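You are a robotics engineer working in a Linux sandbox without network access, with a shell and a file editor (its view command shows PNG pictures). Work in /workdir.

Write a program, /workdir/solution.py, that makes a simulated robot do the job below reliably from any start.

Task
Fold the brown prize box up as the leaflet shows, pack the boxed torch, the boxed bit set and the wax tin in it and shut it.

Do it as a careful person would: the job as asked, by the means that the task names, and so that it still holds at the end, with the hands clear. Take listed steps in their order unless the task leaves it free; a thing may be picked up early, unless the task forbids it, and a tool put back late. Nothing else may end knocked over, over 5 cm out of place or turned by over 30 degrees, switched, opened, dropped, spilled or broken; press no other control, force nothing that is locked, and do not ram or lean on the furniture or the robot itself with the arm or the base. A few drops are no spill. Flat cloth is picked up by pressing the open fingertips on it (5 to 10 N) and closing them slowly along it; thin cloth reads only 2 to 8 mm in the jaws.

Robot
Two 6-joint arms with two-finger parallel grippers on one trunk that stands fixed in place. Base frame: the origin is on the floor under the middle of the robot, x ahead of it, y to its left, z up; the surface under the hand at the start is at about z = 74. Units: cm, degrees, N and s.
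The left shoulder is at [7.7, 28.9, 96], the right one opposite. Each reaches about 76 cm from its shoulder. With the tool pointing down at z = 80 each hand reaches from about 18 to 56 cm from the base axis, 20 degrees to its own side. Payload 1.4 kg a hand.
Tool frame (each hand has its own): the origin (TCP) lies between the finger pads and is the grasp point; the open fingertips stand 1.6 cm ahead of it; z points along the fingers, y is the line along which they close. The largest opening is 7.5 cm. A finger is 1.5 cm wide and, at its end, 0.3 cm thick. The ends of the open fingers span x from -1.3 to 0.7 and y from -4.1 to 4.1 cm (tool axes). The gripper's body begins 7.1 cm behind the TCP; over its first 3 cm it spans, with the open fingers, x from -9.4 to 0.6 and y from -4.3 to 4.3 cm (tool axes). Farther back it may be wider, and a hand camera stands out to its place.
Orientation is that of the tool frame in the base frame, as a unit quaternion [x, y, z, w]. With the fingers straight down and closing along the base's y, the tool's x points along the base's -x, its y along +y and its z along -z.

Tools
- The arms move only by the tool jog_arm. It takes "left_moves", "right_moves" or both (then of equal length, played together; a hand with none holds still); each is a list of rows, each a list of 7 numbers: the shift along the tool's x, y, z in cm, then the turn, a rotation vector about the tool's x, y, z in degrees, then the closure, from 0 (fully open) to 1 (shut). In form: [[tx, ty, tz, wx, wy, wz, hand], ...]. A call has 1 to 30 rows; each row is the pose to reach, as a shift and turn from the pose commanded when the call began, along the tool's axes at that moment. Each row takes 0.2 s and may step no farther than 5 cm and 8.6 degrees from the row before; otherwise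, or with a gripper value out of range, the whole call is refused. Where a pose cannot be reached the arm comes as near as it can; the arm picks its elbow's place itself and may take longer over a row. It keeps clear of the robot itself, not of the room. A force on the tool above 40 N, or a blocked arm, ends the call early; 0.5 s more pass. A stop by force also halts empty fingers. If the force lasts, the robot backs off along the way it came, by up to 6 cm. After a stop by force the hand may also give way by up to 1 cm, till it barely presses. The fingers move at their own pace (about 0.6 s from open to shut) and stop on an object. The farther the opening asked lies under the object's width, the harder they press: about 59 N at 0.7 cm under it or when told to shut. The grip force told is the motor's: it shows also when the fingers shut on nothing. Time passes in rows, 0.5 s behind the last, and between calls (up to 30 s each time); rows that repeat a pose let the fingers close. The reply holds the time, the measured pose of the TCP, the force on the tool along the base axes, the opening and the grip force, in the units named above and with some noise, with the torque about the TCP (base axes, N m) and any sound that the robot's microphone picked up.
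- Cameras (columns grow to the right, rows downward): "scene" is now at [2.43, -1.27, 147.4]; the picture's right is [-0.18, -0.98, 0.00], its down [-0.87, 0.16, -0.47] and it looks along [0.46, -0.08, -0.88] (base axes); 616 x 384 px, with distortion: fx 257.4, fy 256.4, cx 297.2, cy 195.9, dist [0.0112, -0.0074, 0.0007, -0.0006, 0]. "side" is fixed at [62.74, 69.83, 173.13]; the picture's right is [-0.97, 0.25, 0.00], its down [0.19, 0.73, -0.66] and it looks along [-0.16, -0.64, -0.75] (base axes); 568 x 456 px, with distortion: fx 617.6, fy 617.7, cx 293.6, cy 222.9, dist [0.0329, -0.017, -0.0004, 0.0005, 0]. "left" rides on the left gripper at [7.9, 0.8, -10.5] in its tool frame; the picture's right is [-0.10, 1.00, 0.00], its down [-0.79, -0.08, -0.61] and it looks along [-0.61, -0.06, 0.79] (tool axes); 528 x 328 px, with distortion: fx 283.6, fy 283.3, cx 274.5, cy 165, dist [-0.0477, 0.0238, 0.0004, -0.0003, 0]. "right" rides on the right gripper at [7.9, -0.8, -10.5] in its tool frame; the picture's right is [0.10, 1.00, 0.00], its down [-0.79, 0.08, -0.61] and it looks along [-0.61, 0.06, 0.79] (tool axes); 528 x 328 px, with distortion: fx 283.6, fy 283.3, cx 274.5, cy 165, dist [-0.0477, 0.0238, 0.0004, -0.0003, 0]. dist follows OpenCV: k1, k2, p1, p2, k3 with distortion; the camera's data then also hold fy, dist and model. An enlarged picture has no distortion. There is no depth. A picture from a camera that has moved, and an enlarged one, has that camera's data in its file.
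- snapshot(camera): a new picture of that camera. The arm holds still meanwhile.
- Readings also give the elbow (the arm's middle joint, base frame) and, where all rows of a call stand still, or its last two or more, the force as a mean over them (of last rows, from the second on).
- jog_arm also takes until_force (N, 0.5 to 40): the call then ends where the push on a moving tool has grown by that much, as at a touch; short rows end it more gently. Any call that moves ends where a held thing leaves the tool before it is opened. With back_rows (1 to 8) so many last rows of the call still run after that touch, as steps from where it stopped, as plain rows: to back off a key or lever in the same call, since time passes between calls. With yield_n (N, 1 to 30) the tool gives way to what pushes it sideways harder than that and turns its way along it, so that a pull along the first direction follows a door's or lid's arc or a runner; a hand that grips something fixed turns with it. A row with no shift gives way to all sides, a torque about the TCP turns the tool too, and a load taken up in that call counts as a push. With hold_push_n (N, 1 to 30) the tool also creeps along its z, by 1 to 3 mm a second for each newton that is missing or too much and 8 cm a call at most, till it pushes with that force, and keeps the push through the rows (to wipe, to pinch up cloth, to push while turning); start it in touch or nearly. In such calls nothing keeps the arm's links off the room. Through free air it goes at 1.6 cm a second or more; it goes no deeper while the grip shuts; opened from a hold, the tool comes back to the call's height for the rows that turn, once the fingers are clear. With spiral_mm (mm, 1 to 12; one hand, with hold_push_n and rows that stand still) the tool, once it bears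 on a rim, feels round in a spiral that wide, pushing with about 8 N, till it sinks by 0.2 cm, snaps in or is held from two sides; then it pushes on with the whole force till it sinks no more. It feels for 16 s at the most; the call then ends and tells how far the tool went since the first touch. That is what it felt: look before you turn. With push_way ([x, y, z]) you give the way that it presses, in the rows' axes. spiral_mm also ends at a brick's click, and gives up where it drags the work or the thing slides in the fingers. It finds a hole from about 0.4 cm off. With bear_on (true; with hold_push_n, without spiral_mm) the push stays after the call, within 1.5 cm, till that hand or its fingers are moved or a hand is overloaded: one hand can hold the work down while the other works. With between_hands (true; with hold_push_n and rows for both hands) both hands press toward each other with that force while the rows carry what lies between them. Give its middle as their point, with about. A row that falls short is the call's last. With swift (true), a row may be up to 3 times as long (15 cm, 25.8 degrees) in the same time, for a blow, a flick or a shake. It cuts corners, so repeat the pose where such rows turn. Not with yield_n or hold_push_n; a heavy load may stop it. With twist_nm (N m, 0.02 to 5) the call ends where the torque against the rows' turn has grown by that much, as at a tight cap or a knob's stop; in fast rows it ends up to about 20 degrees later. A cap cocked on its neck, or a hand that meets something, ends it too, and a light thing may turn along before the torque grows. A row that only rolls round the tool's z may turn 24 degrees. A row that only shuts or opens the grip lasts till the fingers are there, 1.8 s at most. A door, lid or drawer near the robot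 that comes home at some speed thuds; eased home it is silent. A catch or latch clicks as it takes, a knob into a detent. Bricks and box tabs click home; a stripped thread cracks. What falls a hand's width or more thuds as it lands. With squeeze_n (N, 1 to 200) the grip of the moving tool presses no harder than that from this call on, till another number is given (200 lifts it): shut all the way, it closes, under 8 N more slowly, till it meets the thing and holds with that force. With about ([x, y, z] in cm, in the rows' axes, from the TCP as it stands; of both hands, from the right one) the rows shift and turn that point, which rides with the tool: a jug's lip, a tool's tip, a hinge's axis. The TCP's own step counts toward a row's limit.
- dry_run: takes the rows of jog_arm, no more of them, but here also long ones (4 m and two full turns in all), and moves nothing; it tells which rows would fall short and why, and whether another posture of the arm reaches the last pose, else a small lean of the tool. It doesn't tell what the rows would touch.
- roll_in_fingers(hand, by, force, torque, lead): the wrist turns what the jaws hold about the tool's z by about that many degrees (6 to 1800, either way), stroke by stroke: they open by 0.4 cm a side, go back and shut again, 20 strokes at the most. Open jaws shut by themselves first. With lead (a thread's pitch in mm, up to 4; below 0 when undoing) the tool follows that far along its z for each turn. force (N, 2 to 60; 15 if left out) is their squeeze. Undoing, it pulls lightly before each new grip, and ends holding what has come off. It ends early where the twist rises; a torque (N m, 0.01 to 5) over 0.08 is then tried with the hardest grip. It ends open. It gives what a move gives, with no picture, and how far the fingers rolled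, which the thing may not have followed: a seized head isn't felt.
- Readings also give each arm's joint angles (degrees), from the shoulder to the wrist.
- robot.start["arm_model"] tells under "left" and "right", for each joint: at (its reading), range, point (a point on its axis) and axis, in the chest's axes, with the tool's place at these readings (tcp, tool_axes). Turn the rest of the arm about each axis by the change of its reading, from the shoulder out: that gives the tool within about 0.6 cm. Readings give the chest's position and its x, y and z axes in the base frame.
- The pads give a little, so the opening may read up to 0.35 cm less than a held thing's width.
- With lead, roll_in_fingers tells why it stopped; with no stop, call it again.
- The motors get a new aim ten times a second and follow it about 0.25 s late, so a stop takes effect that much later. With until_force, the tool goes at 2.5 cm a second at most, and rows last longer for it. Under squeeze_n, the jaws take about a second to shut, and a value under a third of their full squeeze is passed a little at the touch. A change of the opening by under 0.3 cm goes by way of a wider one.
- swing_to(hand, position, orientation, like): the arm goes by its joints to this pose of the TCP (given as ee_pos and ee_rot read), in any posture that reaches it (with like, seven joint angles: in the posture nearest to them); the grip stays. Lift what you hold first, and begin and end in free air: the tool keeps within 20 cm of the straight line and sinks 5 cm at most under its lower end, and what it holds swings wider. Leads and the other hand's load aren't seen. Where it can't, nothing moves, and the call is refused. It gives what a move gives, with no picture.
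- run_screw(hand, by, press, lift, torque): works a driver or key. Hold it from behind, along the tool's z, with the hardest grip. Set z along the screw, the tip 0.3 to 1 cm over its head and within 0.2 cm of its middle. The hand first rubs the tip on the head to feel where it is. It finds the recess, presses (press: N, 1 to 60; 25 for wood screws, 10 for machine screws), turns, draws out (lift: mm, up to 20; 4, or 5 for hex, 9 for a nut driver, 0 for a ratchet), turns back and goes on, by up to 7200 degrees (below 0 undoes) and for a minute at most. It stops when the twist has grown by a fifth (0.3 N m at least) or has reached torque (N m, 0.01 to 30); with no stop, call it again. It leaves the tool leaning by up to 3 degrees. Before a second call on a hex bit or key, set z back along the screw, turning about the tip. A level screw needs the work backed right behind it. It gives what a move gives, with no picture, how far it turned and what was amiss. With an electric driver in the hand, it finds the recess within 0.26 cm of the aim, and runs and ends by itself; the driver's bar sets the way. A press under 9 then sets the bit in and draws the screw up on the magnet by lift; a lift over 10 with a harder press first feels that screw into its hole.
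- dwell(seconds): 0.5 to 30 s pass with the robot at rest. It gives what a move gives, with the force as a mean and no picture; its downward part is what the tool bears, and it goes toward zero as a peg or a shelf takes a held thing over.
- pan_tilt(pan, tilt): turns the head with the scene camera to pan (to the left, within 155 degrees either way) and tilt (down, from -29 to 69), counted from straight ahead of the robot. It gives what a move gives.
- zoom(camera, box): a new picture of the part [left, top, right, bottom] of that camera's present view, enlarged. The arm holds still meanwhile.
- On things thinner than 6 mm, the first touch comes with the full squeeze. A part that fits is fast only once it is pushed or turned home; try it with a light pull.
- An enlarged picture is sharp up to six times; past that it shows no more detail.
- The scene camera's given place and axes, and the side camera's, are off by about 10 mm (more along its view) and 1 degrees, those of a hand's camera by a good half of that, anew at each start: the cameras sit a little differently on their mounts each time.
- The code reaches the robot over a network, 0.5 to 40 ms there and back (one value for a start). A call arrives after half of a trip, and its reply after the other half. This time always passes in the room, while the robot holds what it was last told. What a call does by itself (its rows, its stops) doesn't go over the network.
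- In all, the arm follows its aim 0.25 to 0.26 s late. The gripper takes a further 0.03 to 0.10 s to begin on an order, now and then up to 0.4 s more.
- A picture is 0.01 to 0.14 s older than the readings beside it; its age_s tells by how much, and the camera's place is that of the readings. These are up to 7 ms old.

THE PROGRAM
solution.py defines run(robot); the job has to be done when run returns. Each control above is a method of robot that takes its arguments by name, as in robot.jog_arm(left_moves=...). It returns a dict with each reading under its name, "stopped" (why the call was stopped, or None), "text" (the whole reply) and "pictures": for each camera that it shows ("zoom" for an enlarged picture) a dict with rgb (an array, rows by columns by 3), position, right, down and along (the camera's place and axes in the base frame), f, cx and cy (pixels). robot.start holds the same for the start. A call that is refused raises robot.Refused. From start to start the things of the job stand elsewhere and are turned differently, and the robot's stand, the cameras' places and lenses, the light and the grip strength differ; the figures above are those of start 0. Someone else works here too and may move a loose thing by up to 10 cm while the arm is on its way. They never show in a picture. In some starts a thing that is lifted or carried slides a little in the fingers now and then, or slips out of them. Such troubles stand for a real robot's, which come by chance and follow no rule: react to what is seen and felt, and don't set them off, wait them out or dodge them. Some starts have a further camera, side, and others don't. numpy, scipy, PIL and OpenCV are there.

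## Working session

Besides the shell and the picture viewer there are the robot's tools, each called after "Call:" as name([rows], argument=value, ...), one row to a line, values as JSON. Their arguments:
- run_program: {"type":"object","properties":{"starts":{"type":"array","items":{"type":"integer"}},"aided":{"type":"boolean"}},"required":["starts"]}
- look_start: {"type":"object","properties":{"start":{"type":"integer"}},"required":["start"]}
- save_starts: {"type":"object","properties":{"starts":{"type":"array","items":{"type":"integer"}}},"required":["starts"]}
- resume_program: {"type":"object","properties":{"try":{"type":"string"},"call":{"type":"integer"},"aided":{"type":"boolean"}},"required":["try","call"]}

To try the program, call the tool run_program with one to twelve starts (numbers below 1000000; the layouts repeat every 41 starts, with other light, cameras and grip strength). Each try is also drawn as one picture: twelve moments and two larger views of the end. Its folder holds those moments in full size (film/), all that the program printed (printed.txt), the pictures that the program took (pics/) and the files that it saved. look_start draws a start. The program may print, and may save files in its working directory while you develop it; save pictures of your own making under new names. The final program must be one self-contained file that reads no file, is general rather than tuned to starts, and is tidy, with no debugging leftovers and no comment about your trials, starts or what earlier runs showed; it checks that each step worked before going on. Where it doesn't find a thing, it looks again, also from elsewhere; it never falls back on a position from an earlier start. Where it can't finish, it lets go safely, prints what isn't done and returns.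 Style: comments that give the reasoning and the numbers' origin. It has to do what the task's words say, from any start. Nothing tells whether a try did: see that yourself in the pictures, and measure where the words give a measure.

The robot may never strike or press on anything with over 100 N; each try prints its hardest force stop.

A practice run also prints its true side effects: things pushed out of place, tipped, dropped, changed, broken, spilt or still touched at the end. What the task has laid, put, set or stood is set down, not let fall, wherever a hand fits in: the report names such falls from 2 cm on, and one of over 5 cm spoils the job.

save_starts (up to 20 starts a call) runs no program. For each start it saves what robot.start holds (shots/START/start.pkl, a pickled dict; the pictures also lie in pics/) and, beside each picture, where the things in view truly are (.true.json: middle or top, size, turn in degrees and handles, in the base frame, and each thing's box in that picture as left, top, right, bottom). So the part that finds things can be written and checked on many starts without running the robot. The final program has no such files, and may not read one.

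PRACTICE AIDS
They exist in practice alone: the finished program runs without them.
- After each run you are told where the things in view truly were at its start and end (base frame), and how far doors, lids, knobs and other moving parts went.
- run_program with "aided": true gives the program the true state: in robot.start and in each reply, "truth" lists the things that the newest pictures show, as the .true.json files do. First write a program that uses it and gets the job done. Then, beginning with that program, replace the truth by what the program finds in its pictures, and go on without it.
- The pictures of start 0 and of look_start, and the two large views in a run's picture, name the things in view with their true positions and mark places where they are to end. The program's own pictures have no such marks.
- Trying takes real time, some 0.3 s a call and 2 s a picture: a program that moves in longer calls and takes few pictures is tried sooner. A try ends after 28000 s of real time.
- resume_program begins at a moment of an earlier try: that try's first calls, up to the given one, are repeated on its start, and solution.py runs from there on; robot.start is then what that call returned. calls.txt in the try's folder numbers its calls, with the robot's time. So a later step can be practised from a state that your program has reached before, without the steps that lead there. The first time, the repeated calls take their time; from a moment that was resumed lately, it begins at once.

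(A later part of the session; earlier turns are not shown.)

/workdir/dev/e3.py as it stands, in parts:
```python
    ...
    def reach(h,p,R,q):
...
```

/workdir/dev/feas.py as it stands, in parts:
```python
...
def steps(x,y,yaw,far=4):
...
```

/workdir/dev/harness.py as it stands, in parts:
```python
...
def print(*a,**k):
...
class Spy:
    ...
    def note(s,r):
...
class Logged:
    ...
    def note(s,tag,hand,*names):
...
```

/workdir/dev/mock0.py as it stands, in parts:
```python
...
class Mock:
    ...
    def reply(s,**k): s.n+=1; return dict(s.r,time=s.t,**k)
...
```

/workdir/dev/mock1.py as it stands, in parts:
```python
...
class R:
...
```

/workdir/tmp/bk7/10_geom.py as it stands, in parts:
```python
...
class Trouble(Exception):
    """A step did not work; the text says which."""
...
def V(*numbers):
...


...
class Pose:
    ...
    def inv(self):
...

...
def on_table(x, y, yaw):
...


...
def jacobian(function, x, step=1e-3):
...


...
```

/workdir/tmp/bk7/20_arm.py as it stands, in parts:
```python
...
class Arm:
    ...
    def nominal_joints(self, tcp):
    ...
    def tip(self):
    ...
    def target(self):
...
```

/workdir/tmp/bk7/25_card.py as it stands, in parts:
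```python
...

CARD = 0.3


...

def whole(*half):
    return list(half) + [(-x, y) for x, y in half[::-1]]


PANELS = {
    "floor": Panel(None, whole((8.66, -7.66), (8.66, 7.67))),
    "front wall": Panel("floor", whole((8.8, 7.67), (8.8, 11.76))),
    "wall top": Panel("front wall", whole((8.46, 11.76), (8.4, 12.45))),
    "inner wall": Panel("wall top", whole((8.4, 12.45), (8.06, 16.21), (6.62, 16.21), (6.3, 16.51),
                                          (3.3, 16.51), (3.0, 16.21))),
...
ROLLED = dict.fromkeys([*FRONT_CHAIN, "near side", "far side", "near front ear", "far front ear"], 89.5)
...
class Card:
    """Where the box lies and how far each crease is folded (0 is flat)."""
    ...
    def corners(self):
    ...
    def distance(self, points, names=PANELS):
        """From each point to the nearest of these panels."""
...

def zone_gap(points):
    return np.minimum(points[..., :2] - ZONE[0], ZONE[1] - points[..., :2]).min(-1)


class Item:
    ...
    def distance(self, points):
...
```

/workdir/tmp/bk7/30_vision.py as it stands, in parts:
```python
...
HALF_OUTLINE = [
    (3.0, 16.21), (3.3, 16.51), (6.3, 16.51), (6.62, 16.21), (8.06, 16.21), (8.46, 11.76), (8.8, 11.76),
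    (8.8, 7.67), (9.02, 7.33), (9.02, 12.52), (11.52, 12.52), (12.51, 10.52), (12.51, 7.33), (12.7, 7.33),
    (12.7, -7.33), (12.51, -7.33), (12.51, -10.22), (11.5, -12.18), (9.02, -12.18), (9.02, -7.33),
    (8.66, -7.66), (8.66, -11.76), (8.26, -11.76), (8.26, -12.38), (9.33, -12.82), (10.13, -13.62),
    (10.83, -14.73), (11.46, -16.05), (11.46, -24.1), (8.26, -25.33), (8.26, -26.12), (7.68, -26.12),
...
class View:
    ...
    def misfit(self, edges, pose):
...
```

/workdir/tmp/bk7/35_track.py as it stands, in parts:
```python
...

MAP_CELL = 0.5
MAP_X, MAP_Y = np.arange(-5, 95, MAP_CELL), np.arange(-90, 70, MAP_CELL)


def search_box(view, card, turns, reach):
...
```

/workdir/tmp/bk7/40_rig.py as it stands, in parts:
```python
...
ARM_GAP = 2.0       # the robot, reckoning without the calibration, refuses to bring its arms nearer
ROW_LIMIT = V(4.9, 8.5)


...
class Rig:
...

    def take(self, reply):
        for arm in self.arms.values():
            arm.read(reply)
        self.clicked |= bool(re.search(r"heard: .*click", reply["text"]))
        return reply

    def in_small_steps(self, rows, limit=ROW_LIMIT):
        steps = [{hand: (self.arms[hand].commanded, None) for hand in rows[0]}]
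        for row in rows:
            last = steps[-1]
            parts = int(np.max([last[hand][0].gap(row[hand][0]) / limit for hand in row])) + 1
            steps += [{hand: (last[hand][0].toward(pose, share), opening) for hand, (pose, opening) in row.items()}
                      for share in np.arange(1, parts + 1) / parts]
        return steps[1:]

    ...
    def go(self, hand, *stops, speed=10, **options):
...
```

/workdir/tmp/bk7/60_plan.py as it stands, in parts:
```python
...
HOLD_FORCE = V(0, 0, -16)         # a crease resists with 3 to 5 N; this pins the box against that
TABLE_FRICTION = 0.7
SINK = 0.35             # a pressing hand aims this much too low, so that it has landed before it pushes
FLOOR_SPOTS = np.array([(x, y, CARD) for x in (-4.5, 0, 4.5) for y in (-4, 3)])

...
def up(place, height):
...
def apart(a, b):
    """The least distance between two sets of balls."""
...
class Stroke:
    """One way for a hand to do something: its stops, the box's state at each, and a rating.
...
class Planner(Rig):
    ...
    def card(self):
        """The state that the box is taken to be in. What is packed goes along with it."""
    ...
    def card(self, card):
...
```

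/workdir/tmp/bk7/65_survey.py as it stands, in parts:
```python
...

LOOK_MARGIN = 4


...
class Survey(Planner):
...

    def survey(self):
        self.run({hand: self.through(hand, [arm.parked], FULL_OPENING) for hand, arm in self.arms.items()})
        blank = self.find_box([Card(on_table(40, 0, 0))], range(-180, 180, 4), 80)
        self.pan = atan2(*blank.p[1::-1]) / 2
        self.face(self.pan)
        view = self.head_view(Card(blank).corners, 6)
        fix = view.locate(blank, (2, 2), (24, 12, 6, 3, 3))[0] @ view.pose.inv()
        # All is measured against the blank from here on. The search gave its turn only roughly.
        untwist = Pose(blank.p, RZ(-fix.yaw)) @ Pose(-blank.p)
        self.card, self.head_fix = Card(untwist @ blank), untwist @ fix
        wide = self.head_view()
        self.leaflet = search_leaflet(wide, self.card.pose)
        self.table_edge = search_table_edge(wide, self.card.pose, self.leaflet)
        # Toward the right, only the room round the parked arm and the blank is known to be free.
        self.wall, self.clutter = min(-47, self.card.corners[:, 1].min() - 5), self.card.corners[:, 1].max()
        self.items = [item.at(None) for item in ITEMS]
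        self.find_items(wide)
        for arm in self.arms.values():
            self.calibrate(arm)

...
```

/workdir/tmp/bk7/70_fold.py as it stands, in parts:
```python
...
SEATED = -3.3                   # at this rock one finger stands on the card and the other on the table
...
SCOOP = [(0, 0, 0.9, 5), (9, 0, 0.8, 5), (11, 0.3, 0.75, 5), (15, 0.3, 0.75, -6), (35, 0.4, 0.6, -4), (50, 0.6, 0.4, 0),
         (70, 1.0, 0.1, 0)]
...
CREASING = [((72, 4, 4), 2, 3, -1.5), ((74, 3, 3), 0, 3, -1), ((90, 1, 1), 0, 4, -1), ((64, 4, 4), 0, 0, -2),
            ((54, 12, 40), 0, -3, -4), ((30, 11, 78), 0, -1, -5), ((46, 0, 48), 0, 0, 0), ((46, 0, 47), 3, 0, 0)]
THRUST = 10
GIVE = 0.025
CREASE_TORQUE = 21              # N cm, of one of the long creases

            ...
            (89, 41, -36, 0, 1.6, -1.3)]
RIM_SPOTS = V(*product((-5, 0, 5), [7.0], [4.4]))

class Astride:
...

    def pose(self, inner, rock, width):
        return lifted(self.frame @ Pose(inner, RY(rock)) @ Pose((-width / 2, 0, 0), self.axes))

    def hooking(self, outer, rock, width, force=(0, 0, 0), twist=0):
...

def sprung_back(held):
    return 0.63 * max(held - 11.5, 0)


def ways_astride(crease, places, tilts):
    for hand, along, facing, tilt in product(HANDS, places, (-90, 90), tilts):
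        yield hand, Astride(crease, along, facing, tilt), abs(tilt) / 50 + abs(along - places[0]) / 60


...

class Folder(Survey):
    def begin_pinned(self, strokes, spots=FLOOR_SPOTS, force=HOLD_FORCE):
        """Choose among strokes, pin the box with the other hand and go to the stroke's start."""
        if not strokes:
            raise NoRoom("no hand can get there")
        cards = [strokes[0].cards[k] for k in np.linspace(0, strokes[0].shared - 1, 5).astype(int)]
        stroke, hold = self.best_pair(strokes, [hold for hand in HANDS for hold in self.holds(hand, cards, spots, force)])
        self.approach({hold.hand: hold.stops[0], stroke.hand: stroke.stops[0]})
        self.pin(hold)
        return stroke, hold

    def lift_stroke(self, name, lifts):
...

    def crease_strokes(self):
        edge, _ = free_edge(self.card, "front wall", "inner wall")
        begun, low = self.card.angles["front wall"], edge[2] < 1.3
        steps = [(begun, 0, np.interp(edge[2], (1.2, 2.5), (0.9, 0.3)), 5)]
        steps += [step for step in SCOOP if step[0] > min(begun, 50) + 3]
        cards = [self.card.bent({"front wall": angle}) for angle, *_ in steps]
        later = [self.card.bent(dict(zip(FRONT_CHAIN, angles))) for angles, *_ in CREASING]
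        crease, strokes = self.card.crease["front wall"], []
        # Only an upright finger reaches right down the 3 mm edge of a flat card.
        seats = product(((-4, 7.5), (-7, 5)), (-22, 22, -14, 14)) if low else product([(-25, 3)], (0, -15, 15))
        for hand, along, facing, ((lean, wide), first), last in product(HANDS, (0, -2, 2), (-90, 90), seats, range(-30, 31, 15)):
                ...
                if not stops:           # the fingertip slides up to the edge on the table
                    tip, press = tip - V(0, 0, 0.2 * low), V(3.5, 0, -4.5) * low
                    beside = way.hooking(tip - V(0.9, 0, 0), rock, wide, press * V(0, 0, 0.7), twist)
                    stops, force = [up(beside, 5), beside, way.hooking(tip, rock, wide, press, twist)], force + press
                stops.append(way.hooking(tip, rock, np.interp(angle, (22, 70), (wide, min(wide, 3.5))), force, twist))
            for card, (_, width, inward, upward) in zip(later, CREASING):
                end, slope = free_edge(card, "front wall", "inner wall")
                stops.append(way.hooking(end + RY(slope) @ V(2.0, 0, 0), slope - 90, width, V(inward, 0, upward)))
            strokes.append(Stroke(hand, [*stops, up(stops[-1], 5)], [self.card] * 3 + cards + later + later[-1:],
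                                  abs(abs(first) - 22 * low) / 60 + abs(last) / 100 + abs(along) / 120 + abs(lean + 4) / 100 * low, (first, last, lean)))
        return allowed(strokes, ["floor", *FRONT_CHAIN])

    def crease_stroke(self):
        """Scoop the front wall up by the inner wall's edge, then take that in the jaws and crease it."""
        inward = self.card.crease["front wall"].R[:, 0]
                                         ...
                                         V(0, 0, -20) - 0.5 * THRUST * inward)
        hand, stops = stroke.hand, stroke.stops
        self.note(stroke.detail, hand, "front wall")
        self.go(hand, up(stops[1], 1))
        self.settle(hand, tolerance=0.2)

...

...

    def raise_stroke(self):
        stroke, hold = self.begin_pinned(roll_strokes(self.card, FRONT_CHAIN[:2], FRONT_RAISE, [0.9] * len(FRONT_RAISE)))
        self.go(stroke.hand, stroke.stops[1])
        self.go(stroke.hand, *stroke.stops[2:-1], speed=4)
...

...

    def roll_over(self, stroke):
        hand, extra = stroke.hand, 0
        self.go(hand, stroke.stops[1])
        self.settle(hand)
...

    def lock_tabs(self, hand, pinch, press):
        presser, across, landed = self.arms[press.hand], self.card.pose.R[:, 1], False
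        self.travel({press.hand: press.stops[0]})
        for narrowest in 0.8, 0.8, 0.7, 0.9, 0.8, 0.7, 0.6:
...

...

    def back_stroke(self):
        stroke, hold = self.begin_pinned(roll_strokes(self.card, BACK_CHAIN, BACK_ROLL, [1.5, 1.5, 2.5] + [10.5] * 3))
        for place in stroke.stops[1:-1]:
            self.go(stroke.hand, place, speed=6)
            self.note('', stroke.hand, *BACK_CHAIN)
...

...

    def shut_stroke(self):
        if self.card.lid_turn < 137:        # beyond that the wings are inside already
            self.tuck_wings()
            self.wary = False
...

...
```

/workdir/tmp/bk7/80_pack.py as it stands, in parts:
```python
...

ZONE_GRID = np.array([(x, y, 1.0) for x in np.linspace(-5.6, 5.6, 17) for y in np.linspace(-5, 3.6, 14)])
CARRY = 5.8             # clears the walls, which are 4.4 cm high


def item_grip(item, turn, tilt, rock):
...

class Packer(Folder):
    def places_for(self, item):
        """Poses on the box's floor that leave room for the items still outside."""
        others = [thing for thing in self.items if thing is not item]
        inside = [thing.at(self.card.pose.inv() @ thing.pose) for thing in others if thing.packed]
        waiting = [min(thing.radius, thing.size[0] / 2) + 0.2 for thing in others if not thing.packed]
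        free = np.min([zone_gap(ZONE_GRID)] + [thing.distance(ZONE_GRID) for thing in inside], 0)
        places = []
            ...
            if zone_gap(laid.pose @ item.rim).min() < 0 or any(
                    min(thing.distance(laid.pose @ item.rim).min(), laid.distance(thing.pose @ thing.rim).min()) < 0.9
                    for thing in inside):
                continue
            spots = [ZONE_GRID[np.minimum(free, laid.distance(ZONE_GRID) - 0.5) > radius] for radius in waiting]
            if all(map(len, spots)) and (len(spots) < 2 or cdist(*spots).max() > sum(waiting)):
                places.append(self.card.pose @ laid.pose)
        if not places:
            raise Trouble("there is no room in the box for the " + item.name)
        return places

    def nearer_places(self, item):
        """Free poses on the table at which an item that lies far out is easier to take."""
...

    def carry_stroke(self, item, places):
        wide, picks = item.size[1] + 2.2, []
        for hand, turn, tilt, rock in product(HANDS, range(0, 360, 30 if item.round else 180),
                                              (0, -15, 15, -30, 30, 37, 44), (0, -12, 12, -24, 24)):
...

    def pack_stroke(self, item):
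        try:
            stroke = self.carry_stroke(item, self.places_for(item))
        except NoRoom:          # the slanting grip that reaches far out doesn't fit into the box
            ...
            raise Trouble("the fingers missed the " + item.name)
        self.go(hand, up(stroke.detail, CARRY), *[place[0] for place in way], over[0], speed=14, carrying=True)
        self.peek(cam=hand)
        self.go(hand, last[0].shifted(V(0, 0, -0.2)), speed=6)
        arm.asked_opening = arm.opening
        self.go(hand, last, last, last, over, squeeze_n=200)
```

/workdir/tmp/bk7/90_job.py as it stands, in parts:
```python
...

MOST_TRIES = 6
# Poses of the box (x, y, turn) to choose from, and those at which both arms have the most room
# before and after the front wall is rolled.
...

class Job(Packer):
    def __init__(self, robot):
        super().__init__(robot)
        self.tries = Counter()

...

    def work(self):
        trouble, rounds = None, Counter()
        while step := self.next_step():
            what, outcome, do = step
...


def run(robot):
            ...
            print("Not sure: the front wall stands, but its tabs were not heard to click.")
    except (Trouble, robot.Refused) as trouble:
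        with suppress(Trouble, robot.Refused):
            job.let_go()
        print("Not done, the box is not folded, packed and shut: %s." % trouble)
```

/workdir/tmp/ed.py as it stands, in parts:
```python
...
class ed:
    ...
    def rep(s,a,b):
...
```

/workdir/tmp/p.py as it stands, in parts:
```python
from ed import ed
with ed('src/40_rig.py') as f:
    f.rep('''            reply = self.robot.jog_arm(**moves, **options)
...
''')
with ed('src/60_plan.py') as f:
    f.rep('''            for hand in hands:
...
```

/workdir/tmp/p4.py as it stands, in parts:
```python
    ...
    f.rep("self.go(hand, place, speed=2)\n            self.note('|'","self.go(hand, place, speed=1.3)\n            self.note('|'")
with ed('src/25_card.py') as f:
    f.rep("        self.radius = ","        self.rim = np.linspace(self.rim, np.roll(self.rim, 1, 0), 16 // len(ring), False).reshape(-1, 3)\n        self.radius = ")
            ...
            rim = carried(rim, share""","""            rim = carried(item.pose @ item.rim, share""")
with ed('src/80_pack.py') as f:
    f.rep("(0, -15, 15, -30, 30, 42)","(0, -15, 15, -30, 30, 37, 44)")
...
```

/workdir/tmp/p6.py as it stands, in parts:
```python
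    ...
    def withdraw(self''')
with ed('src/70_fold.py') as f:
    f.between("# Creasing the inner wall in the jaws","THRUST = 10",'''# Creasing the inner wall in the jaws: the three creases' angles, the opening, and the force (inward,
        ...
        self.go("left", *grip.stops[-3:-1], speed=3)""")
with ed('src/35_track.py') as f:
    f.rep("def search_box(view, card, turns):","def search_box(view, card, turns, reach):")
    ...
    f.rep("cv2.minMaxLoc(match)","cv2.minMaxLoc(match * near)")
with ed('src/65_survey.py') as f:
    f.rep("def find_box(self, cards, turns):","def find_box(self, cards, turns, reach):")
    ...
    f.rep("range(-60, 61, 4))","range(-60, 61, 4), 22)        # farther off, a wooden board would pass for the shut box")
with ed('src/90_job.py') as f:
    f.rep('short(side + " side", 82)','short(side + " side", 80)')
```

```bash
cd /workdir && cat src/10_geom.py src/20_arm.py src/30_vision.py
```

```text
import re
from collections import Counter
from contextlib import suppress
from itertools import cycle, islice, product

import cv2
import numpy as np
from scipy.optimize import least_squares
from scipy.spatial.distance import cdist
from scipy.spatial.transform import Rotation

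TABLE = 74.0                    # height of the table top, from the robot's description
HANDS = ("left", "right")


def other(hand):
    return HANDS[hand == "left"]


class Trouble(Exception):
    """A step did not work; the text says which."""


# ------------------------------------------------------------------ geometry

def V(*numbers):
    return np.array(numbers, float)


def unit(v):
    return v / (np.linalg.norm(v, axis=-1, keepdims=True) + 1e-12)


def sin(degrees):
    return np.sin(np.radians(degrees))


def cos(degrees):
    return np.cos(np.radians(degrees))


def atan2(y, x):
    return np.degrees(np.arctan2(y, x))


def wrap(degrees, period=360):
    return (degrees + period / 2) % period - period / 2


def RX(a):
    c, s = cos(a), sin(a)
    return np.array([[1, 0, 0], [0, c, -s], [0, s, c]])


def RY(a):
    c, s = cos(a), sin(a)
    return np.array([[c, 0, s], [0, 1, 0], [-s, 0, c]])


def RZ(a):
    c, s = cos(a), sin(a)
    return np.array([[c, -s, 0], [s, c, 0], [0, 0, 1]])


def to_rotvec(R):
    return np.degrees(Rotation.from_matrix(R).as_rotvec())


def from_rotvec(w):
    return cv2.Rodrigues(np.radians(w))[0]


class Pose:
    """A rigid placement; `a @ b` chains poses and `a @ points` carries points over."""

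    def __init__(self, p=(0, 0, 0), R=np.eye(3)):
        self.p, self.R = np.array(p, float), R

    def __matmul__(self, other):
        if isinstance(other, Pose):
            return Pose(self.p + self.R @ other.p, self.R @ other.R)
        return self.p + np.asarray(other, float) @ self.R.T

    def inv(self):
        return Pose(-self.R.T @ self.p, self.R.T)

    def shifted(self, by):
        return Pose(self.p + by, self.R)

    def nudged(self, x):
        """Shifted by x[:3] and turned about its own origin by the rotation vector x[3:]."""
        return Pose(self.p + x[:3], from_rotvec(x[3:6]) @ self.R)

    def toward(self, other, share):
        return self.nudged(share * np.r_[other.p - self.p, to_rotvec(other.R @ self.R.T)])

    def gap(self, other):
        """Distance and angle to another pose."""
        return np.linalg.norm(other.p - self.p), np.linalg.norm(to_rotvec(other.R @ self.R.T))

    @property
    def yaw(self):
        return atan2(self.R[1, 0], self.R[0, 0])


def on_table(x, y, yaw):
    return Pose((x, y, TABLE), RZ(yaw))


def tool(facing, lean=0, toward=0):
    """Axes of a hand that points down, with its camera side facing the bearing `facing`
    and its body leant over by `lean` toward the bearing `toward`."""
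    return RZ(toward) @ RY(lean) @ RZ(facing - toward) @ np.diag([1.0, -1, -1])


def jacobian(function, x, step=1e-3):
    value = function(x)
    return value, np.array([(function(x + step * e) - value) / step for e in np.eye(len(x))]).T


def robust_fit(residuals, x, rounds=2):
    """Minimise Cauchy-weighted residuals plus |x|^2. Both are counted in standard
    deviations, so x = 0 is the prior guess. Returns x and its covariance."""
    for _ in range(rounds):
        r, J = jacobian(residuals, x)
        step = np.zeros(len(x))
        for _ in range(6):
            weighted = J.T / (1 + (r + J @ step) ** 2)
            information = weighted @ J + np.eye(len(x))
            step = -np.linalg.solve(information, weighted @ r + x)
        x = x + step
    return x, np.linalg.inv(information)


# ------------------------------------------------------------------ the arms
# Link lengths and joint ranges are those of robot.start["arm_model"]. Joints are counted
# here as: base turn, shoulder, elbow, wrist pitch, wrist yaw, roll.

UPPER_ARM, FOREARM, WRIST_LINK = 26.4, V(24.5, 0, 6.0), 7.4
WRIST_TO_TCP = V(4.4, 0, 16.63)
FOREARM_BEND = atan2(FOREARM[2], FOREARM[0])
TOOL_AXES = np.array([[0, 0, 1.0], [0, 1, 0], [-1, 0, 0]])
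# The elbow is kept 8 degrees short of straight, where the arm has no defined posture.
JOINT_RANGE = np.array([[-140, 140], [-88, 118], [FOREARM_BEND + 8, 175], [-88, 88], [-88, 88], [-118, 118]])
# All planning is for the point between the fingertips: 1.6 cm ahead, less what they give.
TIP = Pose((0, 0, 1.45))
FULL_OPENING = 7.5
# Friction leaves each joint this far behind its command, and gear play leaves each link
# this far behind its reading (degrees, measured in free air).
LAG = V(0.2, 0.8, 0.5, 0.5, 0.55, 0.45)
PLAY = V(0.16, 0.05, 0.02, 0.03, 0.05, 0.04)
# Torque per degree that a joint is held off its command (N m, from pressing on the table).
STIFFNESS = np.radians([80, 80, 80, 10, 10, 10])
# Spread of what the calibration finds: joint zeros, shift and tilt of the arm's foot,
# shift and turn of the camera on the hand, and errors of the two long links.
ARM_SPREAD = np.r_[1, 1, 1, 4, 3, 3, 2, 1, 0.5, 0.5, 1.5, [0.5] * 3, [0.4] * 3, 0.15, 0.15]


def joint_margin(q):
    return min((q - JOINT_RANGE[:, 0]).min(), (JOINT_RANGE[:, 1] - q).min())


def in_range(q):
    return np.clip(q, JOINT_RANGE[:, 0] + 2, JOINT_RANGE[:, 1] - 2)


class Arm:
    """One arm's kinematics, both as the robot reckons them and as they truly are."""

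    lost = False            # a stop has left the commanded pose uncertain

    def __init__(self, name, reply):
        self.name = name
        self.side = 1 if name == "left" else -1
        self.foot = V(6, 30 * self.side, 96)
        self.parked = V(self.side * 17, -20, 112, 70, 0, 0)       # out of the head camera's way
        self.errors = np.zeros(len(ARM_SPREAD))
        self.heading = np.zeros(6)          # the way each joint last moved, -1 to 1
        self.read(reply)
        self.resync()
        self.asked_opening = self.opening
        self.mount = self.read_pose.inv() @ camera_pose(reply["pictures"][name])

    def read(self, reply):
        turn = Rotation.from_quat(reply[self.name + "_ee_rot"]).as_matrix()
        self.read_pose = Pose(reply[self.name + "_ee_pos"], turn)
        self.q = self.nominal_joints(self.read_pose)
        self.opening = reply[self.name + "_opening"]
        self.force = V(*reply[self.name + "_force"])

    def resync(self):
        """After a stop the robot takes the measured pose as the commanded one."""
        self.commanded, self.aim, self.lost = self.read_pose, self.q.copy(), True
        self.trim, self.push = np.zeros(6), np.zeros(6)

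    def links(self, q, stretch=(0, 0)):
        """Shoulder, elbow, wrist joint and wrist centre, the wrist's yaw axis, and the TCP."""
        R = RZ(q[0])
        shoulder = self.foot + 2 * R[:, 0]
        R = R @ RY(q[1])
        elbow = shoulder + (UPPER_ARM + stretch[0]) * R[:, 2]
        R = R @ RY(q[2] - 90)
        wrist = elbow + R @ FOREARM + stretch[1] * R[:, 0]
        R = R @ RY(q[3])
        centre, axis = wrist + WRIST_LINK * R[:, 0], R[:, 2]
        R = R @ RZ(q[4]) @ RX(q[5]) @ TOOL_AXES
        return np.array([shoulder, elbow, wrist, centre]), axis, Pose(centre + R @ WRIST_TO_TCP, R)

    def nominal_pose(self, q):
        return self.links(q)[2]

    def nominal_joints(self, tcp):
        w = tcp @ -WRIST_TO_TCP - self.foot
        turn = atan2(w[1], w[0])
        M = RZ(-turn) @ tcp.R @ TOOL_AXES.T
        pitch = atan2(-M[2, 0], M[0, 0])
        out = np.hypot(w[0], w[1]) - 2 - WRIST_LINK * cos(pitch)
        up = w[2] + WRIST_LINK * sin(pitch)
        fore = np.linalg.norm(FOREARM)
        bend = np.degrees(np.arccos(np.clip(
            (out ** 2 + up ** 2 - UPPER_ARM ** 2 - fore ** 2) / (2 * UPPER_ARM * fore), -1, 1)))
        shoulder = atan2(out, up) - atan2(fore * sin(bend), UPPER_ARM + fore * cos(bend))
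        elbow = bend + FOREARM_BEND
        return V(turn, shoulder, elbow, pitch - shoulder - elbow + 90,
                 atan2(M[1, 0], np.hypot(M[1, 1], M[1, 2])), atan2(-M[1, 2], M[1, 1]))

    def stand(self, errors):
        """From the frame in which the robot reckons this arm to the true one."""
        tilt = from_rotvec(V(errors[9], errors[10], 0))
        return Pose(self.foot + errors[6:9] - tilt @ self.foot, tilt)

    @staticmethod
    def sag(q):
        """How far the hand's weight bends the joints beyond their readings (fitted to pictures)."""
        pitch = q[1] + q[2] + q[3] - 90
        on_pitch = cos(pitch) * (0.95 + 0.53 * cos(q[4])) + 0.08 * sin(pitch)      # N m
        on_yaw = -0.53 * sin(pitch) * sin(q[4])
        return V(0, 0, -0.008 * (q[2] - 85), 0.28 * on_pitch + 0.17 * np.tanh(10 * on_pitch),
                 0.12 * np.tanh(10 * on_yaw), 0)

    @staticmethod
    def least_bend(q, errors):
        """The elbow's bend at which the arm truly reaches farthest. The calibration pictures show that
        the wrist's error is made up for by a shift along x, taken as a straight step in the joints.
        As the arm stretches, that step turns the elbow too far, by this angle squared over the bend."""
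        return np.degrees(np.sqrt(2 * abs((0.35 * errors[3] + 0.3) * cos(q[0])) / UPPER_ARM))

    @staticmethod
    def stretch(overturn, errors):
        """What the long links' errors and that turn of the elbow do to their length."""
        return errors[17:] - UPPER_ARM * np.radians(overturn) ** 2 / 8

    def margin(self, q):
        """How far a posture is from the joints' limits and from stretching to no avail."""
        return min(joint_margin(q), q[2] - FOREARM_BEND - 1.15 * self.least_bend(q, self.errors))

    def true_tcp(self, q, errors):
        q = q + errors[:6] + self.sag(q)
        overturn = self.least_bend(q, errors) ** 2 / max(q[2] - FOREARM_BEND, 8)
        return self.stand(errors) @ self.links(q, self.stretch(overturn, errors))[2]

    def true_camera(self, q, errors):
        return self.true_tcp(q, errors) @ self.mount.nudged(errors[11:17])

    def tip_at(self, q):
        return self.true_tcp(q, self.errors) @ TIP

    def joints_for(self, tip):
        """Joint angles that put the fingertips truly at this pose."""
        tcp = self.stand(self.errors).inv() @ tip @ TIP.inv()
        q = self.nominal_joints(tcp)
        half = (q[2] - FOREARM_BEND) ** 2 / 2           # bend and overturn add up in squares
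        overturn = np.sqrt(half - np.sqrt(max(half ** 2 - self.least_bend(q, self.errors) ** 4, 0)))
        q = self.nominal_joints(tcp.shifted(self.links(q)[2].p - self.links(q, self.stretch(overturn, self.errors))[2].p))
        return q - self.errors[:6] - self.sag(q - self.errors[:6])

    @property
    def link_angles(self):
        return self.q - PLAY * self.heading

    @property
    def tip(self):
        return self.tip_at(self.link_angles)

    @property
    def target(self):
        return self.tip_at(self.aim)

    def levers(self, q):
        """Joint torques (N m) per unit of force (N) and of torque (N cm) at the fingertips."""
        joints, yaw_axis, tcp = self.links(q + self.errors[:6])
        across = RZ(q[0])[:, 1]
        axes = np.array([V(0, 0, 1), across, across, across, yaw_axis, tcp.R[:, 2]])
        origins = np.vstack([self.foot, joints, joints[3]])
        return np.c_[np.cross(axes, tcp @ TIP.p - origins), axes] / 100

    def strain(self, q, push):
        """How far the command must lie beyond q for this push. It is kept within 12 cm and
        19 degrees, since much more makes the robot take the arm for blocked."""
        if not push.any():
            return push
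        strain = self.levers(q) @ push / STIFFNESS
        return strain / max(1, *(self.nominal_pose(q).gap(self.nominal_pose(q + strain)) / V(12, 19)))

    def lead(self, q, push):
        """Take q as the next aim and return the pose to command for it, with friction allowed
        for and so that the fingertips exert `push` (force and torque) there."""
        self.heading = np.clip(self.heading + (q - self.aim) / 0.1, -1, 1)
        self.aim, self.push = q, push
        return self.nominal_pose(q + (LAG + PLAY) * self.heading + self.trim + self.strain(q, push))


# ------------------------------------------------------------------ the blank
# The flat blank's outline and slots in the box frame; the cameras are calibrated on them.

HALF_OUTLINE = [
    (3.0, 16.21), (3.3, 16.51), (6.3, 16.51), (6.62, 16.21), (8.06, 16.21), (8.46, 11.76), (8.8, 11.76),
    (8.8, 7.67), (9.02, 7.33), (9.02, 12.52), (11.52, 12.52), (12.51, 10.52), (12.51, 7.33), (12.7, 7.33),
    (12.7, -7.33), (12.51, -7.33), (12.51, -10.22), (11.5, -12.18), (9.02, -12.18), (9.02, -7.33),
    (8.66, -7.66), (8.66, -11.76), (8.26, -11.76), (8.26, -12.38), (9.33, -12.82), (10.13, -13.62),
    (10.83, -14.73), (11.46, -16.05), (11.46, -24.1), (8.26, -25.33), (8.26, -26.12), (7.68, -26.12),
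    (6.5, -29.28)]
OUTLINE = np.array(HALF_OUTLINE + [(-x, y) for x, y in HALF_OUTLINE[::-1]])
SLOTS = [np.array([(a, 6.68), (b, 6.68), (b, 7.13), (a, 7.13)]) for a, b in ((2.95, 6.68), (-6.68, -2.95))]


def edge_points(polygons, height):
    """Points every half centimetre along clockwise outlines, with their outward normals."""
    points, normals = [], []
    for polygon in polygons:
        for a, b in zip(polygon, np.roll(polygon, -1, 0)):
            length, along = np.linalg.norm(b - a), unit(b - a)
            if length > 1:
                for s in np.linspace(0.3, length - 0.3, max(2, int(2 * length))):
                    points.append([*(a + s * along), height])
                    normals.append([-along[1], along[0], 0])
    return np.array(points), np.array(normals)


def blank_edges():
    """The flat blank's edges, less the slits beside the ears, which are too narrow to show."""
    points, normals = edge_points([OUTLINE] + SLOTS, CARD)
    slit = (abs(abs(points[:, 0]) - 8.85) < 0.25) & (abs(normals[:, 0]) > 0.99)
    return points[~slit], normals[~slit]


BLANK_POINTS, BLANK_NORMALS = blank_edges()


# ------------------------------------------------------------------ pictures

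def camera_pose(picture):
    u, _, vt = np.linalg.svd(np.c_[picture["right"], picture["down"], picture["along"]])
    return Pose(picture["position"], u @ vt)


def sample(image, uv):
    uv = np.clip(uv, -5000, 5000).astype(np.float32)
    flat = uv.reshape(len(uv), -1, 2)
    values = cv2.remap(image, flat[..., 0], flat[..., 1], cv2.INTER_LINEAR, borderMode=cv2.BORDER_REPLICATE)
    return values.reshape(uv.shape[:-1] + image.shape[2:])


class View:
    """A picture with its lens and the best known pose of its camera."""

    def __init__(self, picture, pose):
        self.rgb, self.pose = picture["rgb"], pose
        self.focal = V(picture["f"], picture.get("fy", picture["f"]))
        self.centre = V(picture["cx"], picture["cy"]) - 0.5      # given from the first pixel's corner
        self.dist = V(*picture.get("dist", [0] * 5))
        self.smooth = cv2.GaussianBlur(self.rgb.astype(np.float32), (0, 0), 0.7)
        # The table and walls are grey, which tells the camera's colour cast. Red less blue
        # is then near zero on table, shadows and the black hands alike, and high on card.
        pixels = cv2.blur(self.smooth, (5, 5))[::3, ::3].reshape(-1, 3)
        pixels = pixels[(pixels.min(1) > 45) & (pixels.max(1) < 250)]
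        ratio = pixels[:, 0] / pixels[:, 2]
        ratio = ratio[(ratio > 0.55) & (ratio < 1.8)]
        self.cast = np.percentile(ratio, 25) if len(ratio) > 50 else 1.2
        self.brown = self.smooth[..., 0] - np.float32(self.cast) * self.smooth[..., 2]
        dark = (cv2.blur(self.rgb, (5, 5)).max(2) < 32).astype(np.uint8)
        self.hidden = cv2.dilate(cv2.morphologyEx(dark, cv2.MORPH_OPEN, np.ones((7, 7))), np.ones((11, 11)))

    def card_evidence(self):
        """1 where the picture is brown and -1 where it is grey; 0 where it is dark or of another colour."""
        red, green, blue = np.moveaxis(self.smooth, -1, 0)
        share = self.brown / (red + 5)
        vivid = (green < 0.5 * red / np.sqrt(self.cast)) | (share < -0.5) | (green > 1.4 * red / np.sqrt(self.cast))
        return (np.clip((share - 0.27) / 0.12, -1, 1) * np.clip((red - 15) / 30, 0, 1) * ~vivid).astype(np.float32)

    def project(self, points, pose=None):
        d = (pose or self.pose).inv() @ points
        x, y = np.moveaxis(d[..., :2] / np.maximum(d[..., 2:], 1e-3), -1, 0)
        k1, k2, p1, p2, k3 = self.dist
        r = np.minimum(x * x + y * y, 2.5)          # the lens formula folds back far outside the picture
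        gain = 1 + r * (k1 + r * (k2 + r * k3))
        bent = np.stack([x * gain + 2 * p1 * x * y + p2 * (r + 2 * x * x),
                         y * gain + 2 * p2 * x * y + p1 * (r + 2 * y * y)], -1)
        return self.centre + self.focal * bent

    def ground(self, uv, height):
        """Where the rays through these pixels meet the level `height`."""
        flat = ((np.array(uv, float) - self.centre) / self.focal).reshape(-1, 1, 2)
        flat = cv2.undistortPoints(flat, np.eye(3), self.dist)[:, 0]
        rays = np.c_[flat, np.ones(len(flat))] @ self.pose.R.T
        return self.pose.p + rays * (height - self.pose.p[2]) / rays[:, 2:]

    def scale(self, place):
        """Pixels per centimetre at a place."""
        return self.focal[0] / max((self.pose.inv() @ place)[2], 8)

    def holds(self, uv, border=4):
        return ((uv > border) & (uv < V(*self.rgb.shape[1::-1]) - 1 - border)).all(-1)

    def card_edges(self, points, normals, reach, pose=None):
        """Search up to `reach` pixels across each expected edge for the place where card ends.
        Returns the pixels, the search directions and which of them were found."""
        uv = self.project(points, pose)
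        along = self.project(points + 0.05 * np.cross(normals, V(0, 0, 1)), pose) - uv
        across = unit(np.c_[along[:, 1], -along[:, 0]])
        across *= np.sign(((self.project(points + 0.05 * normals, pose) - uv) * across).sum(1))[:, None]
        steps = np.arange(-reach - 3, reach + 3.01, 0.5)
        profile = sample(self.brown, uv[:, None] + steps[:, None] * across[:, None])
        drop = profile[:, 4:-8] - profile[:, 8:-4]
        inside, outside = profile[:, 1:-11], profile[:, 11:-1]
        score = np.where((inside > 10) & (outside < 0.45 * inside), drop / (np.abs(inside) + 10), 0)
        i, last = np.arange(len(uv)), score.shape[1] - 2
        j = np.clip(score.argmax(1), 1, last)
        found = score[i, j] > 0.15
        for _ in range(3):          # climb to the steepest point of the edge
            j = np.clip(j - 1 + np.argmax([drop[i, j - 1], drop[i, j], drop[i, j + 1]], 0), 1, last)
        a, b, c = drop[i, j - 1], drop[i, j], drop[i, j + 1]
        offset = steps[6 + j] + 0.5 * np.clip(0.5 * (a - c) / np.minimum(a - 2 * b + c, -1e-6), -1, 1)
        uv = uv + (offset[:, None] - 0.1) * across          # blur widens bright things by 0.1 pixel
        return uv, across, found & self.holds(uv) & (sample(self.hidden, uv) == 0)

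    def locate(self, blank, spread, reaches):
        """Find the camera's pose from the flat blank. Returns the pose and the matched edges
        as (points, pixels, directions)."""
        points, normals = blank @ BLANK_POINTS, BLANK_NORMALS @ blank.R.T
        scale, x = np.repeat(spread, 3), np.zeros(6)
        for reach in reaches:
            uv, across, ok = self.card_edges(points, normals, reach, self.pose.nudged(x * scale))
            edges = points[ok], uv[ok], across[ok]
            noise = max(0.5, reach / 6)
            x, _ = robust_fit(lambda y: self.misfit(edges, self.pose.nudged(y * scale)) / noise, x)
        pose = self.pose.nudged(x * scale)
        close = abs(self.misfit(edges, pose)) < 1.0
        return pose, tuple(part[close] for part in edges)

    def misfit(self, edges, pose):
        points, uv, across = edges
        return ((self.project(points, pose) - uv) * across).sum(1)
```

```bash
cd /workdir && cat > tmp/e.py <<'EOF'
from ed import ed
with ed('src/10_geom.py') as f:
    f.rep('import re\n', '''"""Fold the prize box, pack the torch, the bit set and the wax tin in it, and shut it.

The flat blank has a known outline, so it serves as the target on which the head camera and both arms
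are calibrated. From then on the program goes round a loop. It takes the hands away and fits a jointed
model of the box to a picture. It picks the first step on the leaflet that this state still lacks: sides,
front ears, front wall and its tabs, back ears, wings and flap, back wall, packing, shutting. It chooses,
among many ways of holding the hands, one that has room, and makes the stroke. So every step is checked
by eye before the next begins, and one that failed is tried again in another way.

Units are cm, degrees, N and s. Sizes of things were measured on pictures, and the card's stiffness by
pressing on it. Margins of a few millimetres allow for what the calibration leaves.
"""
import re
''')
    f.rep('''def jacobian(function, x, step=1e-3):
''','''def jacobian(function, x, step=1e-3):
    """A function's value and its derivatives, by small steps."""
''')
with ed('src/20_arm.py') as f:
    f.rep('''        """The elbow's bend at which the arm truly reaches farthest. The calibration pictures show that
        the wrist's error is made up for by a shift along x, taken as a straight step in the joints.
        As the arm stretches, that step turns the elbow too far, by this angle squared over the bend."""''',
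'''        """The elbow's bend at which the arm truly reaches farthest (fitted to pictures). The wrist's error
        comes with a shift along x that makes up for it, taken as a straight step in the joints. As the
        arm stretches, that step turns the elbow too far, by this angle squared over the bend."""''')
    f.rep('''    def nominal_joints(self, tcp):
''','''    def nominal_joints(self, tcp):
        """The readings at which the robot reckons the TCP to be at this pose, with the elbow up."""
''')
    f.rep('''        self.force = V(*reply[self.name + "_force"])
''','')
    f.rep('''    def tip(self):
''','''    def tip(self):
        """Where the fingertips truly are."""
''')
    f.rep('''    def target(self):
''','''    def target(self):
        """Where the fingertips are meant to be."""
''')
with ed('src/25_card.py') as f:
    f.rep('CARD = 0.3\n','CARD = 0.3              # its thickness\n')
    f.rep('''def whole(*half):
''','''def whole(*half):
    """An outline from its far half; the blank is symmetric."""
''')
    f.rep('''def zone_gap(points):
''','''def zone_gap(points):
    """How far inside that part these points of the box frame lie."""
''')
with ed('src/30_vision.py') as f:
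    f.rep('OUTLINE = np.array(HALF_OUTLINE + [(-x, y) for x, y in HALF_OUTLINE[::-1]])','OUTLINE = np.array(whole(*HALF_OUTLINE))')
    f.rep('''    def misfit(self, edges, pose):
''','''    def misfit(self, edges, pose):
        """How many pixels each matched edge is off, with the camera at this pose."""
''')
with ed('src/35_track.py') as f:
    f.rep('''

MAP_CELL = 0.5
''','''

# A map of the table's level that covers all that the arms can reach.
MAP_CELL = 0.5
''')
with ed('src/40_rig.py') as f:
    f.rep('ROW_LIMIT = V(4.9, 8.5)\n','ROW_LIMIT = V(4.9, 8.5)         # just under the shift and the turn that a row may make\n')
    f.rep('''    def take(self, reply):
''','''    def take(self, reply):
        """Note a reply's readings, and whether the tabs were heard to click."""
''')
    f.rep('''    def in_small_steps(self, rows, limit=ROW_LIMIT):
''','''    def in_small_steps(self, rows, limit=ROW_LIMIT):
        """Rows of {hand: (pose, opening)}, with more put in wherever they lie too far apart."""
''')
with ed('src/60_plan.py') as f:
    f.rep('TABLE_FRICTION = 0.7\n','TABLE_FRICTION = 0.7              # of card on the table top\n')
    f.rep('FLOOR_SPOTS = np.array','# Places for a pinning finger that keep it clear of the raised walls.\nFLOOR_SPOTS = np.array')
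with ed('src/65_survey.py') as f:
    f.rep('LOOK_MARGIN = 4\n','LOOK_MARGIN = 4         # the width of table that a picture shows round the box\n')
    f.rep('''    def survey(self):
''','''    def survey(self):
        """Find the blank, the things round it and the items, then calibrate the arms."""
''')
with ed('src/70_fold.py') as f:
    f.rep('''seconds

SEATED''','''seconds
SEATED''')
    f.rep('THRUST = 10\nGIVE = 0.025\n','''THRUST = 10                     # along the card, enough for friction to carry an edge against its crease
GIVE = 0.025                    # cm per newton by which pressing fingertips read lower than they are
''')
    f.rep('''    def pose(self, inner, rock, width):
''','''    def pose(self, inner, rock, width):
        """The hand's pose with the inner fingertip at this place."""
''')
    f.rep('''def sprung_back(held):
''','''def sprung_back(held):
    """The angle that a crease keeps after it has been held at this one."""
''')
    f.rep('''def ways_astride(crease, places, tilts):
''','''def ways_astride(crease, places, tilts):
    """Either hand, either way round, at these places along a crease and tilted so along it, with a cost."""
''')
    f.rep('''class Folder(Survey):
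''','''class Folder(Survey):
    """The strokes that fold, shut and shift the box."""

''')
    f.rep('RIM_SPOTS = V(*product((-5, 0, 5), [7.0], [4.4]))','RIM_SPOTS = V(*product((-5, 0, 5), [7.0], [4.4]))           # on top of the rolled front wall')
    f.rep('''    def crease_strokes(self):
''','''    def crease_strokes(self):
        """Ways to go through the steps of SCOOP, from where the front wall now stands, and of CREASING."""
''')
    f.rep('''            strokes.append(Stroke(hand, [*stops, up(stops[-1], 5)], [self.card] * 3 + cards + later + later[-1:],
                                  abs(abs(first) - 22 * low) / 60 + abs(last) / 100 + abs(along) / 120 + abs(lean + 4) / 100 * low, (first, last, lean)))
''','''            cost = abs(abs(first) - 22 * low) / 60 + abs(last) / 100 + abs(along) / 120 + abs(lean + 4) / 100 * low
            strokes.append(Stroke(hand, [*stops, up(stops[-1], 5)], [self.card] * 3 + cards + later + later[-1:], cost))
''')
    f.rep('''        self.note(stroke.detail, hand, "front wall")
''','')
    f.rep('''    def raise_stroke(self):
''','''    def raise_stroke(self):
        """Hold a front wall that has sunk too far for the roll upright, so that it sets higher."""
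''')
    f.rep('''    def roll_over(self, stroke):
''','''    def roll_over(self, stroke):
        """Curl the inner wall over the ears and down inside the front wall."""
''')
    f.rep('''    def lock_tabs(self, hand, pinch, press):
''','''    def lock_tabs(self, hand, pinch, press):
        """Press on the wall's top while the jaws sweep the tabs to and fro over their slots."""
''')
    f.rep('''    def back_stroke(self):
''','''    def back_stroke(self):
        """Reach under the lid and hold the back wall upright against the ears. It goes stop by stop,
        so that the trailing arm doesn't cut the corners."""
''')
    f.rep('''    def shut_stroke(self):
''','''    def shut_stroke(self):
        """Bring the lid down with its wings inside the sides and its flap inside the front wall."""
''')
with ed('src/80_pack.py') as f:
    f.rep('ZONE_GRID = np.array','# Places on the floor to try for the middle of an item.\nZONE_GRID = np.array')
    f.rep('''class Packer(Folder):
''','''class Packer(Folder):
    """Lays the items side by side on the box's floor."""

''')
    f.rep('''    def carry_stroke(self, item, places):
''','''    def carry_stroke(self, item, places):
        """The best way to take an item across its width and set it down at one of these poses."""
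''')
    f.rep('''    def pack_stroke(self, item):
''','''    def pack_stroke(self, item):
        """Take a last look at an item from just above it, grip it, carry it over and set it down."""
''')
    f.rep('''        self.go(hand, up(stroke.detail, CARRY), *[place[0] for place in way], over[0], speed=14, carrying=True)
''','''        try:
            self.go(hand, up(stroke.detail, CARRY), *[place[0] for place in way], over[0], speed=14, carrying=True)
        except Trouble:
            if arm.opening > 1.5:           # it is still held, so it is put back rather than let fall
                self.go(hand, up(stroke.detail, CARRY), down)
            raise
''')
with ed('src/90_job.py') as f:
    f.rep('MOST_TRIES = 6\n','MOST_TRIES = 6          # at any one step\n')
    f.rep('''class Job(Packer):
''','''class Job(Packer):
    """Decides what to do next, and where the box should lie for it."""

''')
    f.rep('''    def work(self):
''','''    def work(self):
        """Do step after step until the box is seen to be packed and shut."""
''')
    f.rep('''    except (Trouble, robot.Refused) as trouble:
        with suppress(Trouble, robot.Refused):
''','''    except Exception as trouble:        # whatever went wrong, the hands must not be left pressing
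        with suppress(Trouble, robot.Refused):
''')
EOF
PYTHONPATH=tmp python tmp/e.py && grep -n "\.force" src/* dev/harness.py dev/mock1.py | head; bash build.sh && python -c "import solution" && awk 'length>125' solution.py | wc -l && wc solution.py && bash build.sh dev/x.py && cat dev/mock1.py
```

```text
12
  2294  15656 125308 solution.py
import sys;sys.path.insert(0,'/workdir/dev')
from off import *
import time
class R:
    class Refused(Exception): pass
    def __init__(s,n):
        s.start=pickle.load(open(f'/workdir/shots/{n}/start.pkl','rb')); s.all=[t for f in glob.glob(f'/workdir/shots/{n}/pics/*.true.json') for t in json.load(open(f))['things']]; s.truth={t['name']:t for t in s.all}
class M(Job):
    T=0
    def play(s,paths,**k):
        if min(joint_margin(q) for path in paths.values() for q, *_ in path) < 1.0: raise Trouble("a pose is out of reach")
        for h,p in paths.items(): a=s.arms[h]; a.aim=a.q=p[-1][0]; a.asked_opening=p[-1][1]; a.opening=max(p[-1][1],0.25); a.push=p[-1][2]
        s.T+=0.5+0.2*max(map(len,paths.values())); s.clicked=True
    def wait(s,t): s.T+=t
    def nothing(s,*a,**k): pass
    peek=note=settle=realign=note_grip=nothing
    def dry_run(s,rows): return []
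    def noted(s,b):
        if not s.rehearsing: s.log+='%s%d'%(b[1].hand[0],round(b[0]*10))
    def note_trouble(s,e): s.log+='!'+str(e)[:12].replace(' ','_')
    def note_step(s,what,goal=None): s.wary=False; s.log+=' '+('(%.0f,%.0f,%.0f)'%(*goal.p[:2],goal.yaw) if goal else what[:2]+''.join(w[0] for w in what.split()[2:]).upper())
    def hand_view(s,h): return s.lenses[h]
    def pack_stroke(s,item):
        k=s.carry_stroke(item,s.places_for(item)); s.approach({k.hand:k.stops[0]}); s.go(k.hand,*k.stops[1:],k.stops[-2])
        P=k.stops[-1][0]@k.detail[0].inv()@item.pose; item.pose=Pose(P.p,RZ(P.yaw)); item.packed=True
    def observe(s,*g): s.rest(*HANDS)
    def survey(s):
        s.run({hand: s.through(hand, [arm.parked], FULL_OPENING) for hand, arm in s.arms.items()})
        s.card=Card(true_box(s)); s.fix=Pose(); s.items=[i.at(None) for i in ITEMS]; true_items(s)
        B=[t['centre'] for t in s.robot.all if t['name']=='steel ball'] or [(s.card.pose.p[0]-2,32)]; x=B[0][0]; C=s.card.corners
        s.table_edge=on_table(x-14.2,0,0); s.leaflet=on_table(C[:,0].max()+3.5,s.card.pose.p[1]+17,0)
        s.wall,s.clutter=min(-47,C[:,1].min()-5),max((i.pose@i.rim)[:,1].max()+3.5 for i in s.items)
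if __name__=='__main__':
  for n in sys.argv[1:]:
    n,*E=n.split(':'); j=M(R(n)); j.log=''; t=time.time()
    for a,e in zip(j.arms.values(),E): a.errors[3]=float(e); a.errors[6]=0.35*float(e); a.errors[2]=1; n+=':'+e
    try: j.survey(); j.work()
    except Trouble as e: j.log+=' GAVE UP '+str(e)
    print(n,'e%.0f'%j.table_edge.p[0],' '.join(w for w in j.log.split() if os.environ.get('ALL') or re.search(r'[(!-]|[lr][012](?!\d)|^\D*$',w)),'T%.0f cpu%.0f'%(j.T,time.time()-t),flush=True)
```

```bash
cd /workdir && OMP_NUM_THREADS=1 python dev/mock1.py 14
```

```text
14 e23 (34,-7,8)l10 paWT!there_is_no_ paWT!there_is_no_ paWT!there_is_no_ paWT!there_is_no_ paWT!there_is_no_ paWT!there_is_no_ GAVE UP could not pack the wax tin: there is no room in the box for the wax tin T662 cpu46
```

```bash
cd /workdir && cat > tmp/e.py <<'EOF'
from ed import ed
with ed('src/80_pack.py') as f:
    f.rep('''CARRY = 5.8             # clears the walls, which are 4.4 cm high
''','''CARRY = 5.8             # clears the walls, which are 4.4 cm high
AMPLE_GAP, LEAST_GAP = 1.0, 0.45        # between items, which are set down to within about 0.4 cm
''')
    f.rep('''    def places_for(self, item):
''','''    def places_for(self, item, gap):
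''')
    f.rep('[thing.distance(ZONE_GRID) for thing in inside], 0)','[thing.distance(ZONE_GRID) - gap for thing in inside], 0)')
    f.rep('laid.distance(thing.pose @ thing.rim).min()) < 0.9','laid.distance(thing.pose @ thing.rim).min()) < gap')
    f.rep('laid.distance(ZONE_GRID) - 0.5)','laid.distance(ZONE_GRID) - gap)')
    f.rep('''        if not places:
            raise Trouble("there is no room in the box for the " + item.name)
''','')
    f.rep('''    def pack_stroke(self, item):
        """Take a last look at an item from just above it, grip it, carry it over and set it down."""
        try:
            stroke = self.carry_stroke(item, self.places_for(item))
        except NoRoom:          # the slanting grip that reaches far out doesn't fit into the box
            stroke = self.carry_stroke(item, self.nearer_places(item))
''','''    def pack_stroke(self, item):
        """Lay an item in the box, or do what is needed before that can be done."""
        for gap in AMPLE_GAP, LEAST_GAP:
            with suppress(NoRoom):
                return self.carry(item, places := self.places_for(item, gap))
        if places:              # the slanting grip that reaches far out doesn't fit into the box
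            return self.carry(item, self.nearer_places(item))
        for thing in self.items[::-1]:
            if thing.packed and (places := self.places_for(thing, AMPLE_GAP)):          # it has slipped into the way
                return self.carry(thing, places)
        raise Trouble("there is no room in the box for the " + item.name)

    def carry(self, item, places):
        """Take a last look at an item from just above it, grip it and set it down at one of these poses."""
        stroke = self.carry_stroke(item, places)
''')
with ed('dev/mock1.py') as f:
    f.rep('''    def pack_stroke(s,item):
        k=s.carry_stroke(item,s.places_for(item));''','''    def carry(s,item,places):
        k=s.carry_stroke(item,places);''')
    f.rep("item.packed=True","item.packed=zone_gap(s.card.pose.inv()@item.pose@item.rim).min()>-0.8; s.log+='/%d'%len(places)")
EOF
PYTHONPATH=tmp python tmp/e.py; nproc; ls shots | tr '\n' ' '; for n in 14 17 3 18; do (ALL=1 OMP_NUM_THREADS=1 python dev/mock1.py $n | sed 's/ .* raBW/ /') & done; wait
```

```text
2
0 1 10 11 12 13 14 15 16 17 18 19 2 3 4 5 6 7 8 9 3 r6 paBTl7/68 paBBSl10/62 paWTl7/144 shLr5r9l8r8 T757 cpu103
18 r6 paBTl9/68 paBBSl8/16 paWTl7/240 shLr5r9l8r8 T768 cpu107
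14 r7 paBTl8/68 paBBSl10/62 paWTl9/144 shLr3r9l8r8 T745 cpu108
Still running in the background as job /tmp/bash_jobs.1000/c54557262ebb (pid 13836).
```

```bash
ps aux | grep mock1 | head -3; cat /tmp/bash_jobs.1000/c54557262ebb/stdout | tail -1
```

```text
agent    13871  0.0  0.0   4320  2700 ?        S    11:05   0:00 grep mock1
14 r7 paBTl8/68 paBBSl10/62 paWTl9/144 shLr3r9l8r8 T745 cpu108
```

```bash
cd /workdir; kill 13847; cat > dev/mock2.py <<'EOF'
import sys;sys.path.insert(0,'/workdir/dev')
from mock1 import *
class P(M):
    def observe(s,*g):
        super().observe(*g); print(s.log,'%.0f'%time.process_time(),[i.pose.p[:2].round().tolist() for i in s.items],flush=True); s.log=''
        if all(i.packed for i in s.items): raise SystemExit
n,*E=sys.argv[1].split(':'); j=P(R(n)); j.log=''
for a,e in zip(j.arms.values(),E): a.errors[3]=float(e); a.errors[6]=0.35*float(e); a.errors[2]=1
j.survey(); j.clicked=True
j.card=Card(on_table(*eval(sys.argv[2])),{**dict.fromkeys(PANELS,77),**ROLLED,'floor':0,'back wall':48,'lid':7,'near back ear':86,'far back ear':86})
j.work()
EOF
OMP_NUM_THREADS=1 timeout 120 python dev/mock2.py 17 "(41,-7,12)"
```

```text
 paBT!no_hand_can_ 8 [[66.0, 15.0], [42.0, 14.0], [52.0, 18.0]]
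 paBT!no_hand_can_ 93 [[66.0, 15.0], [42.0, 14.0], [52.0, 18.0]]
```

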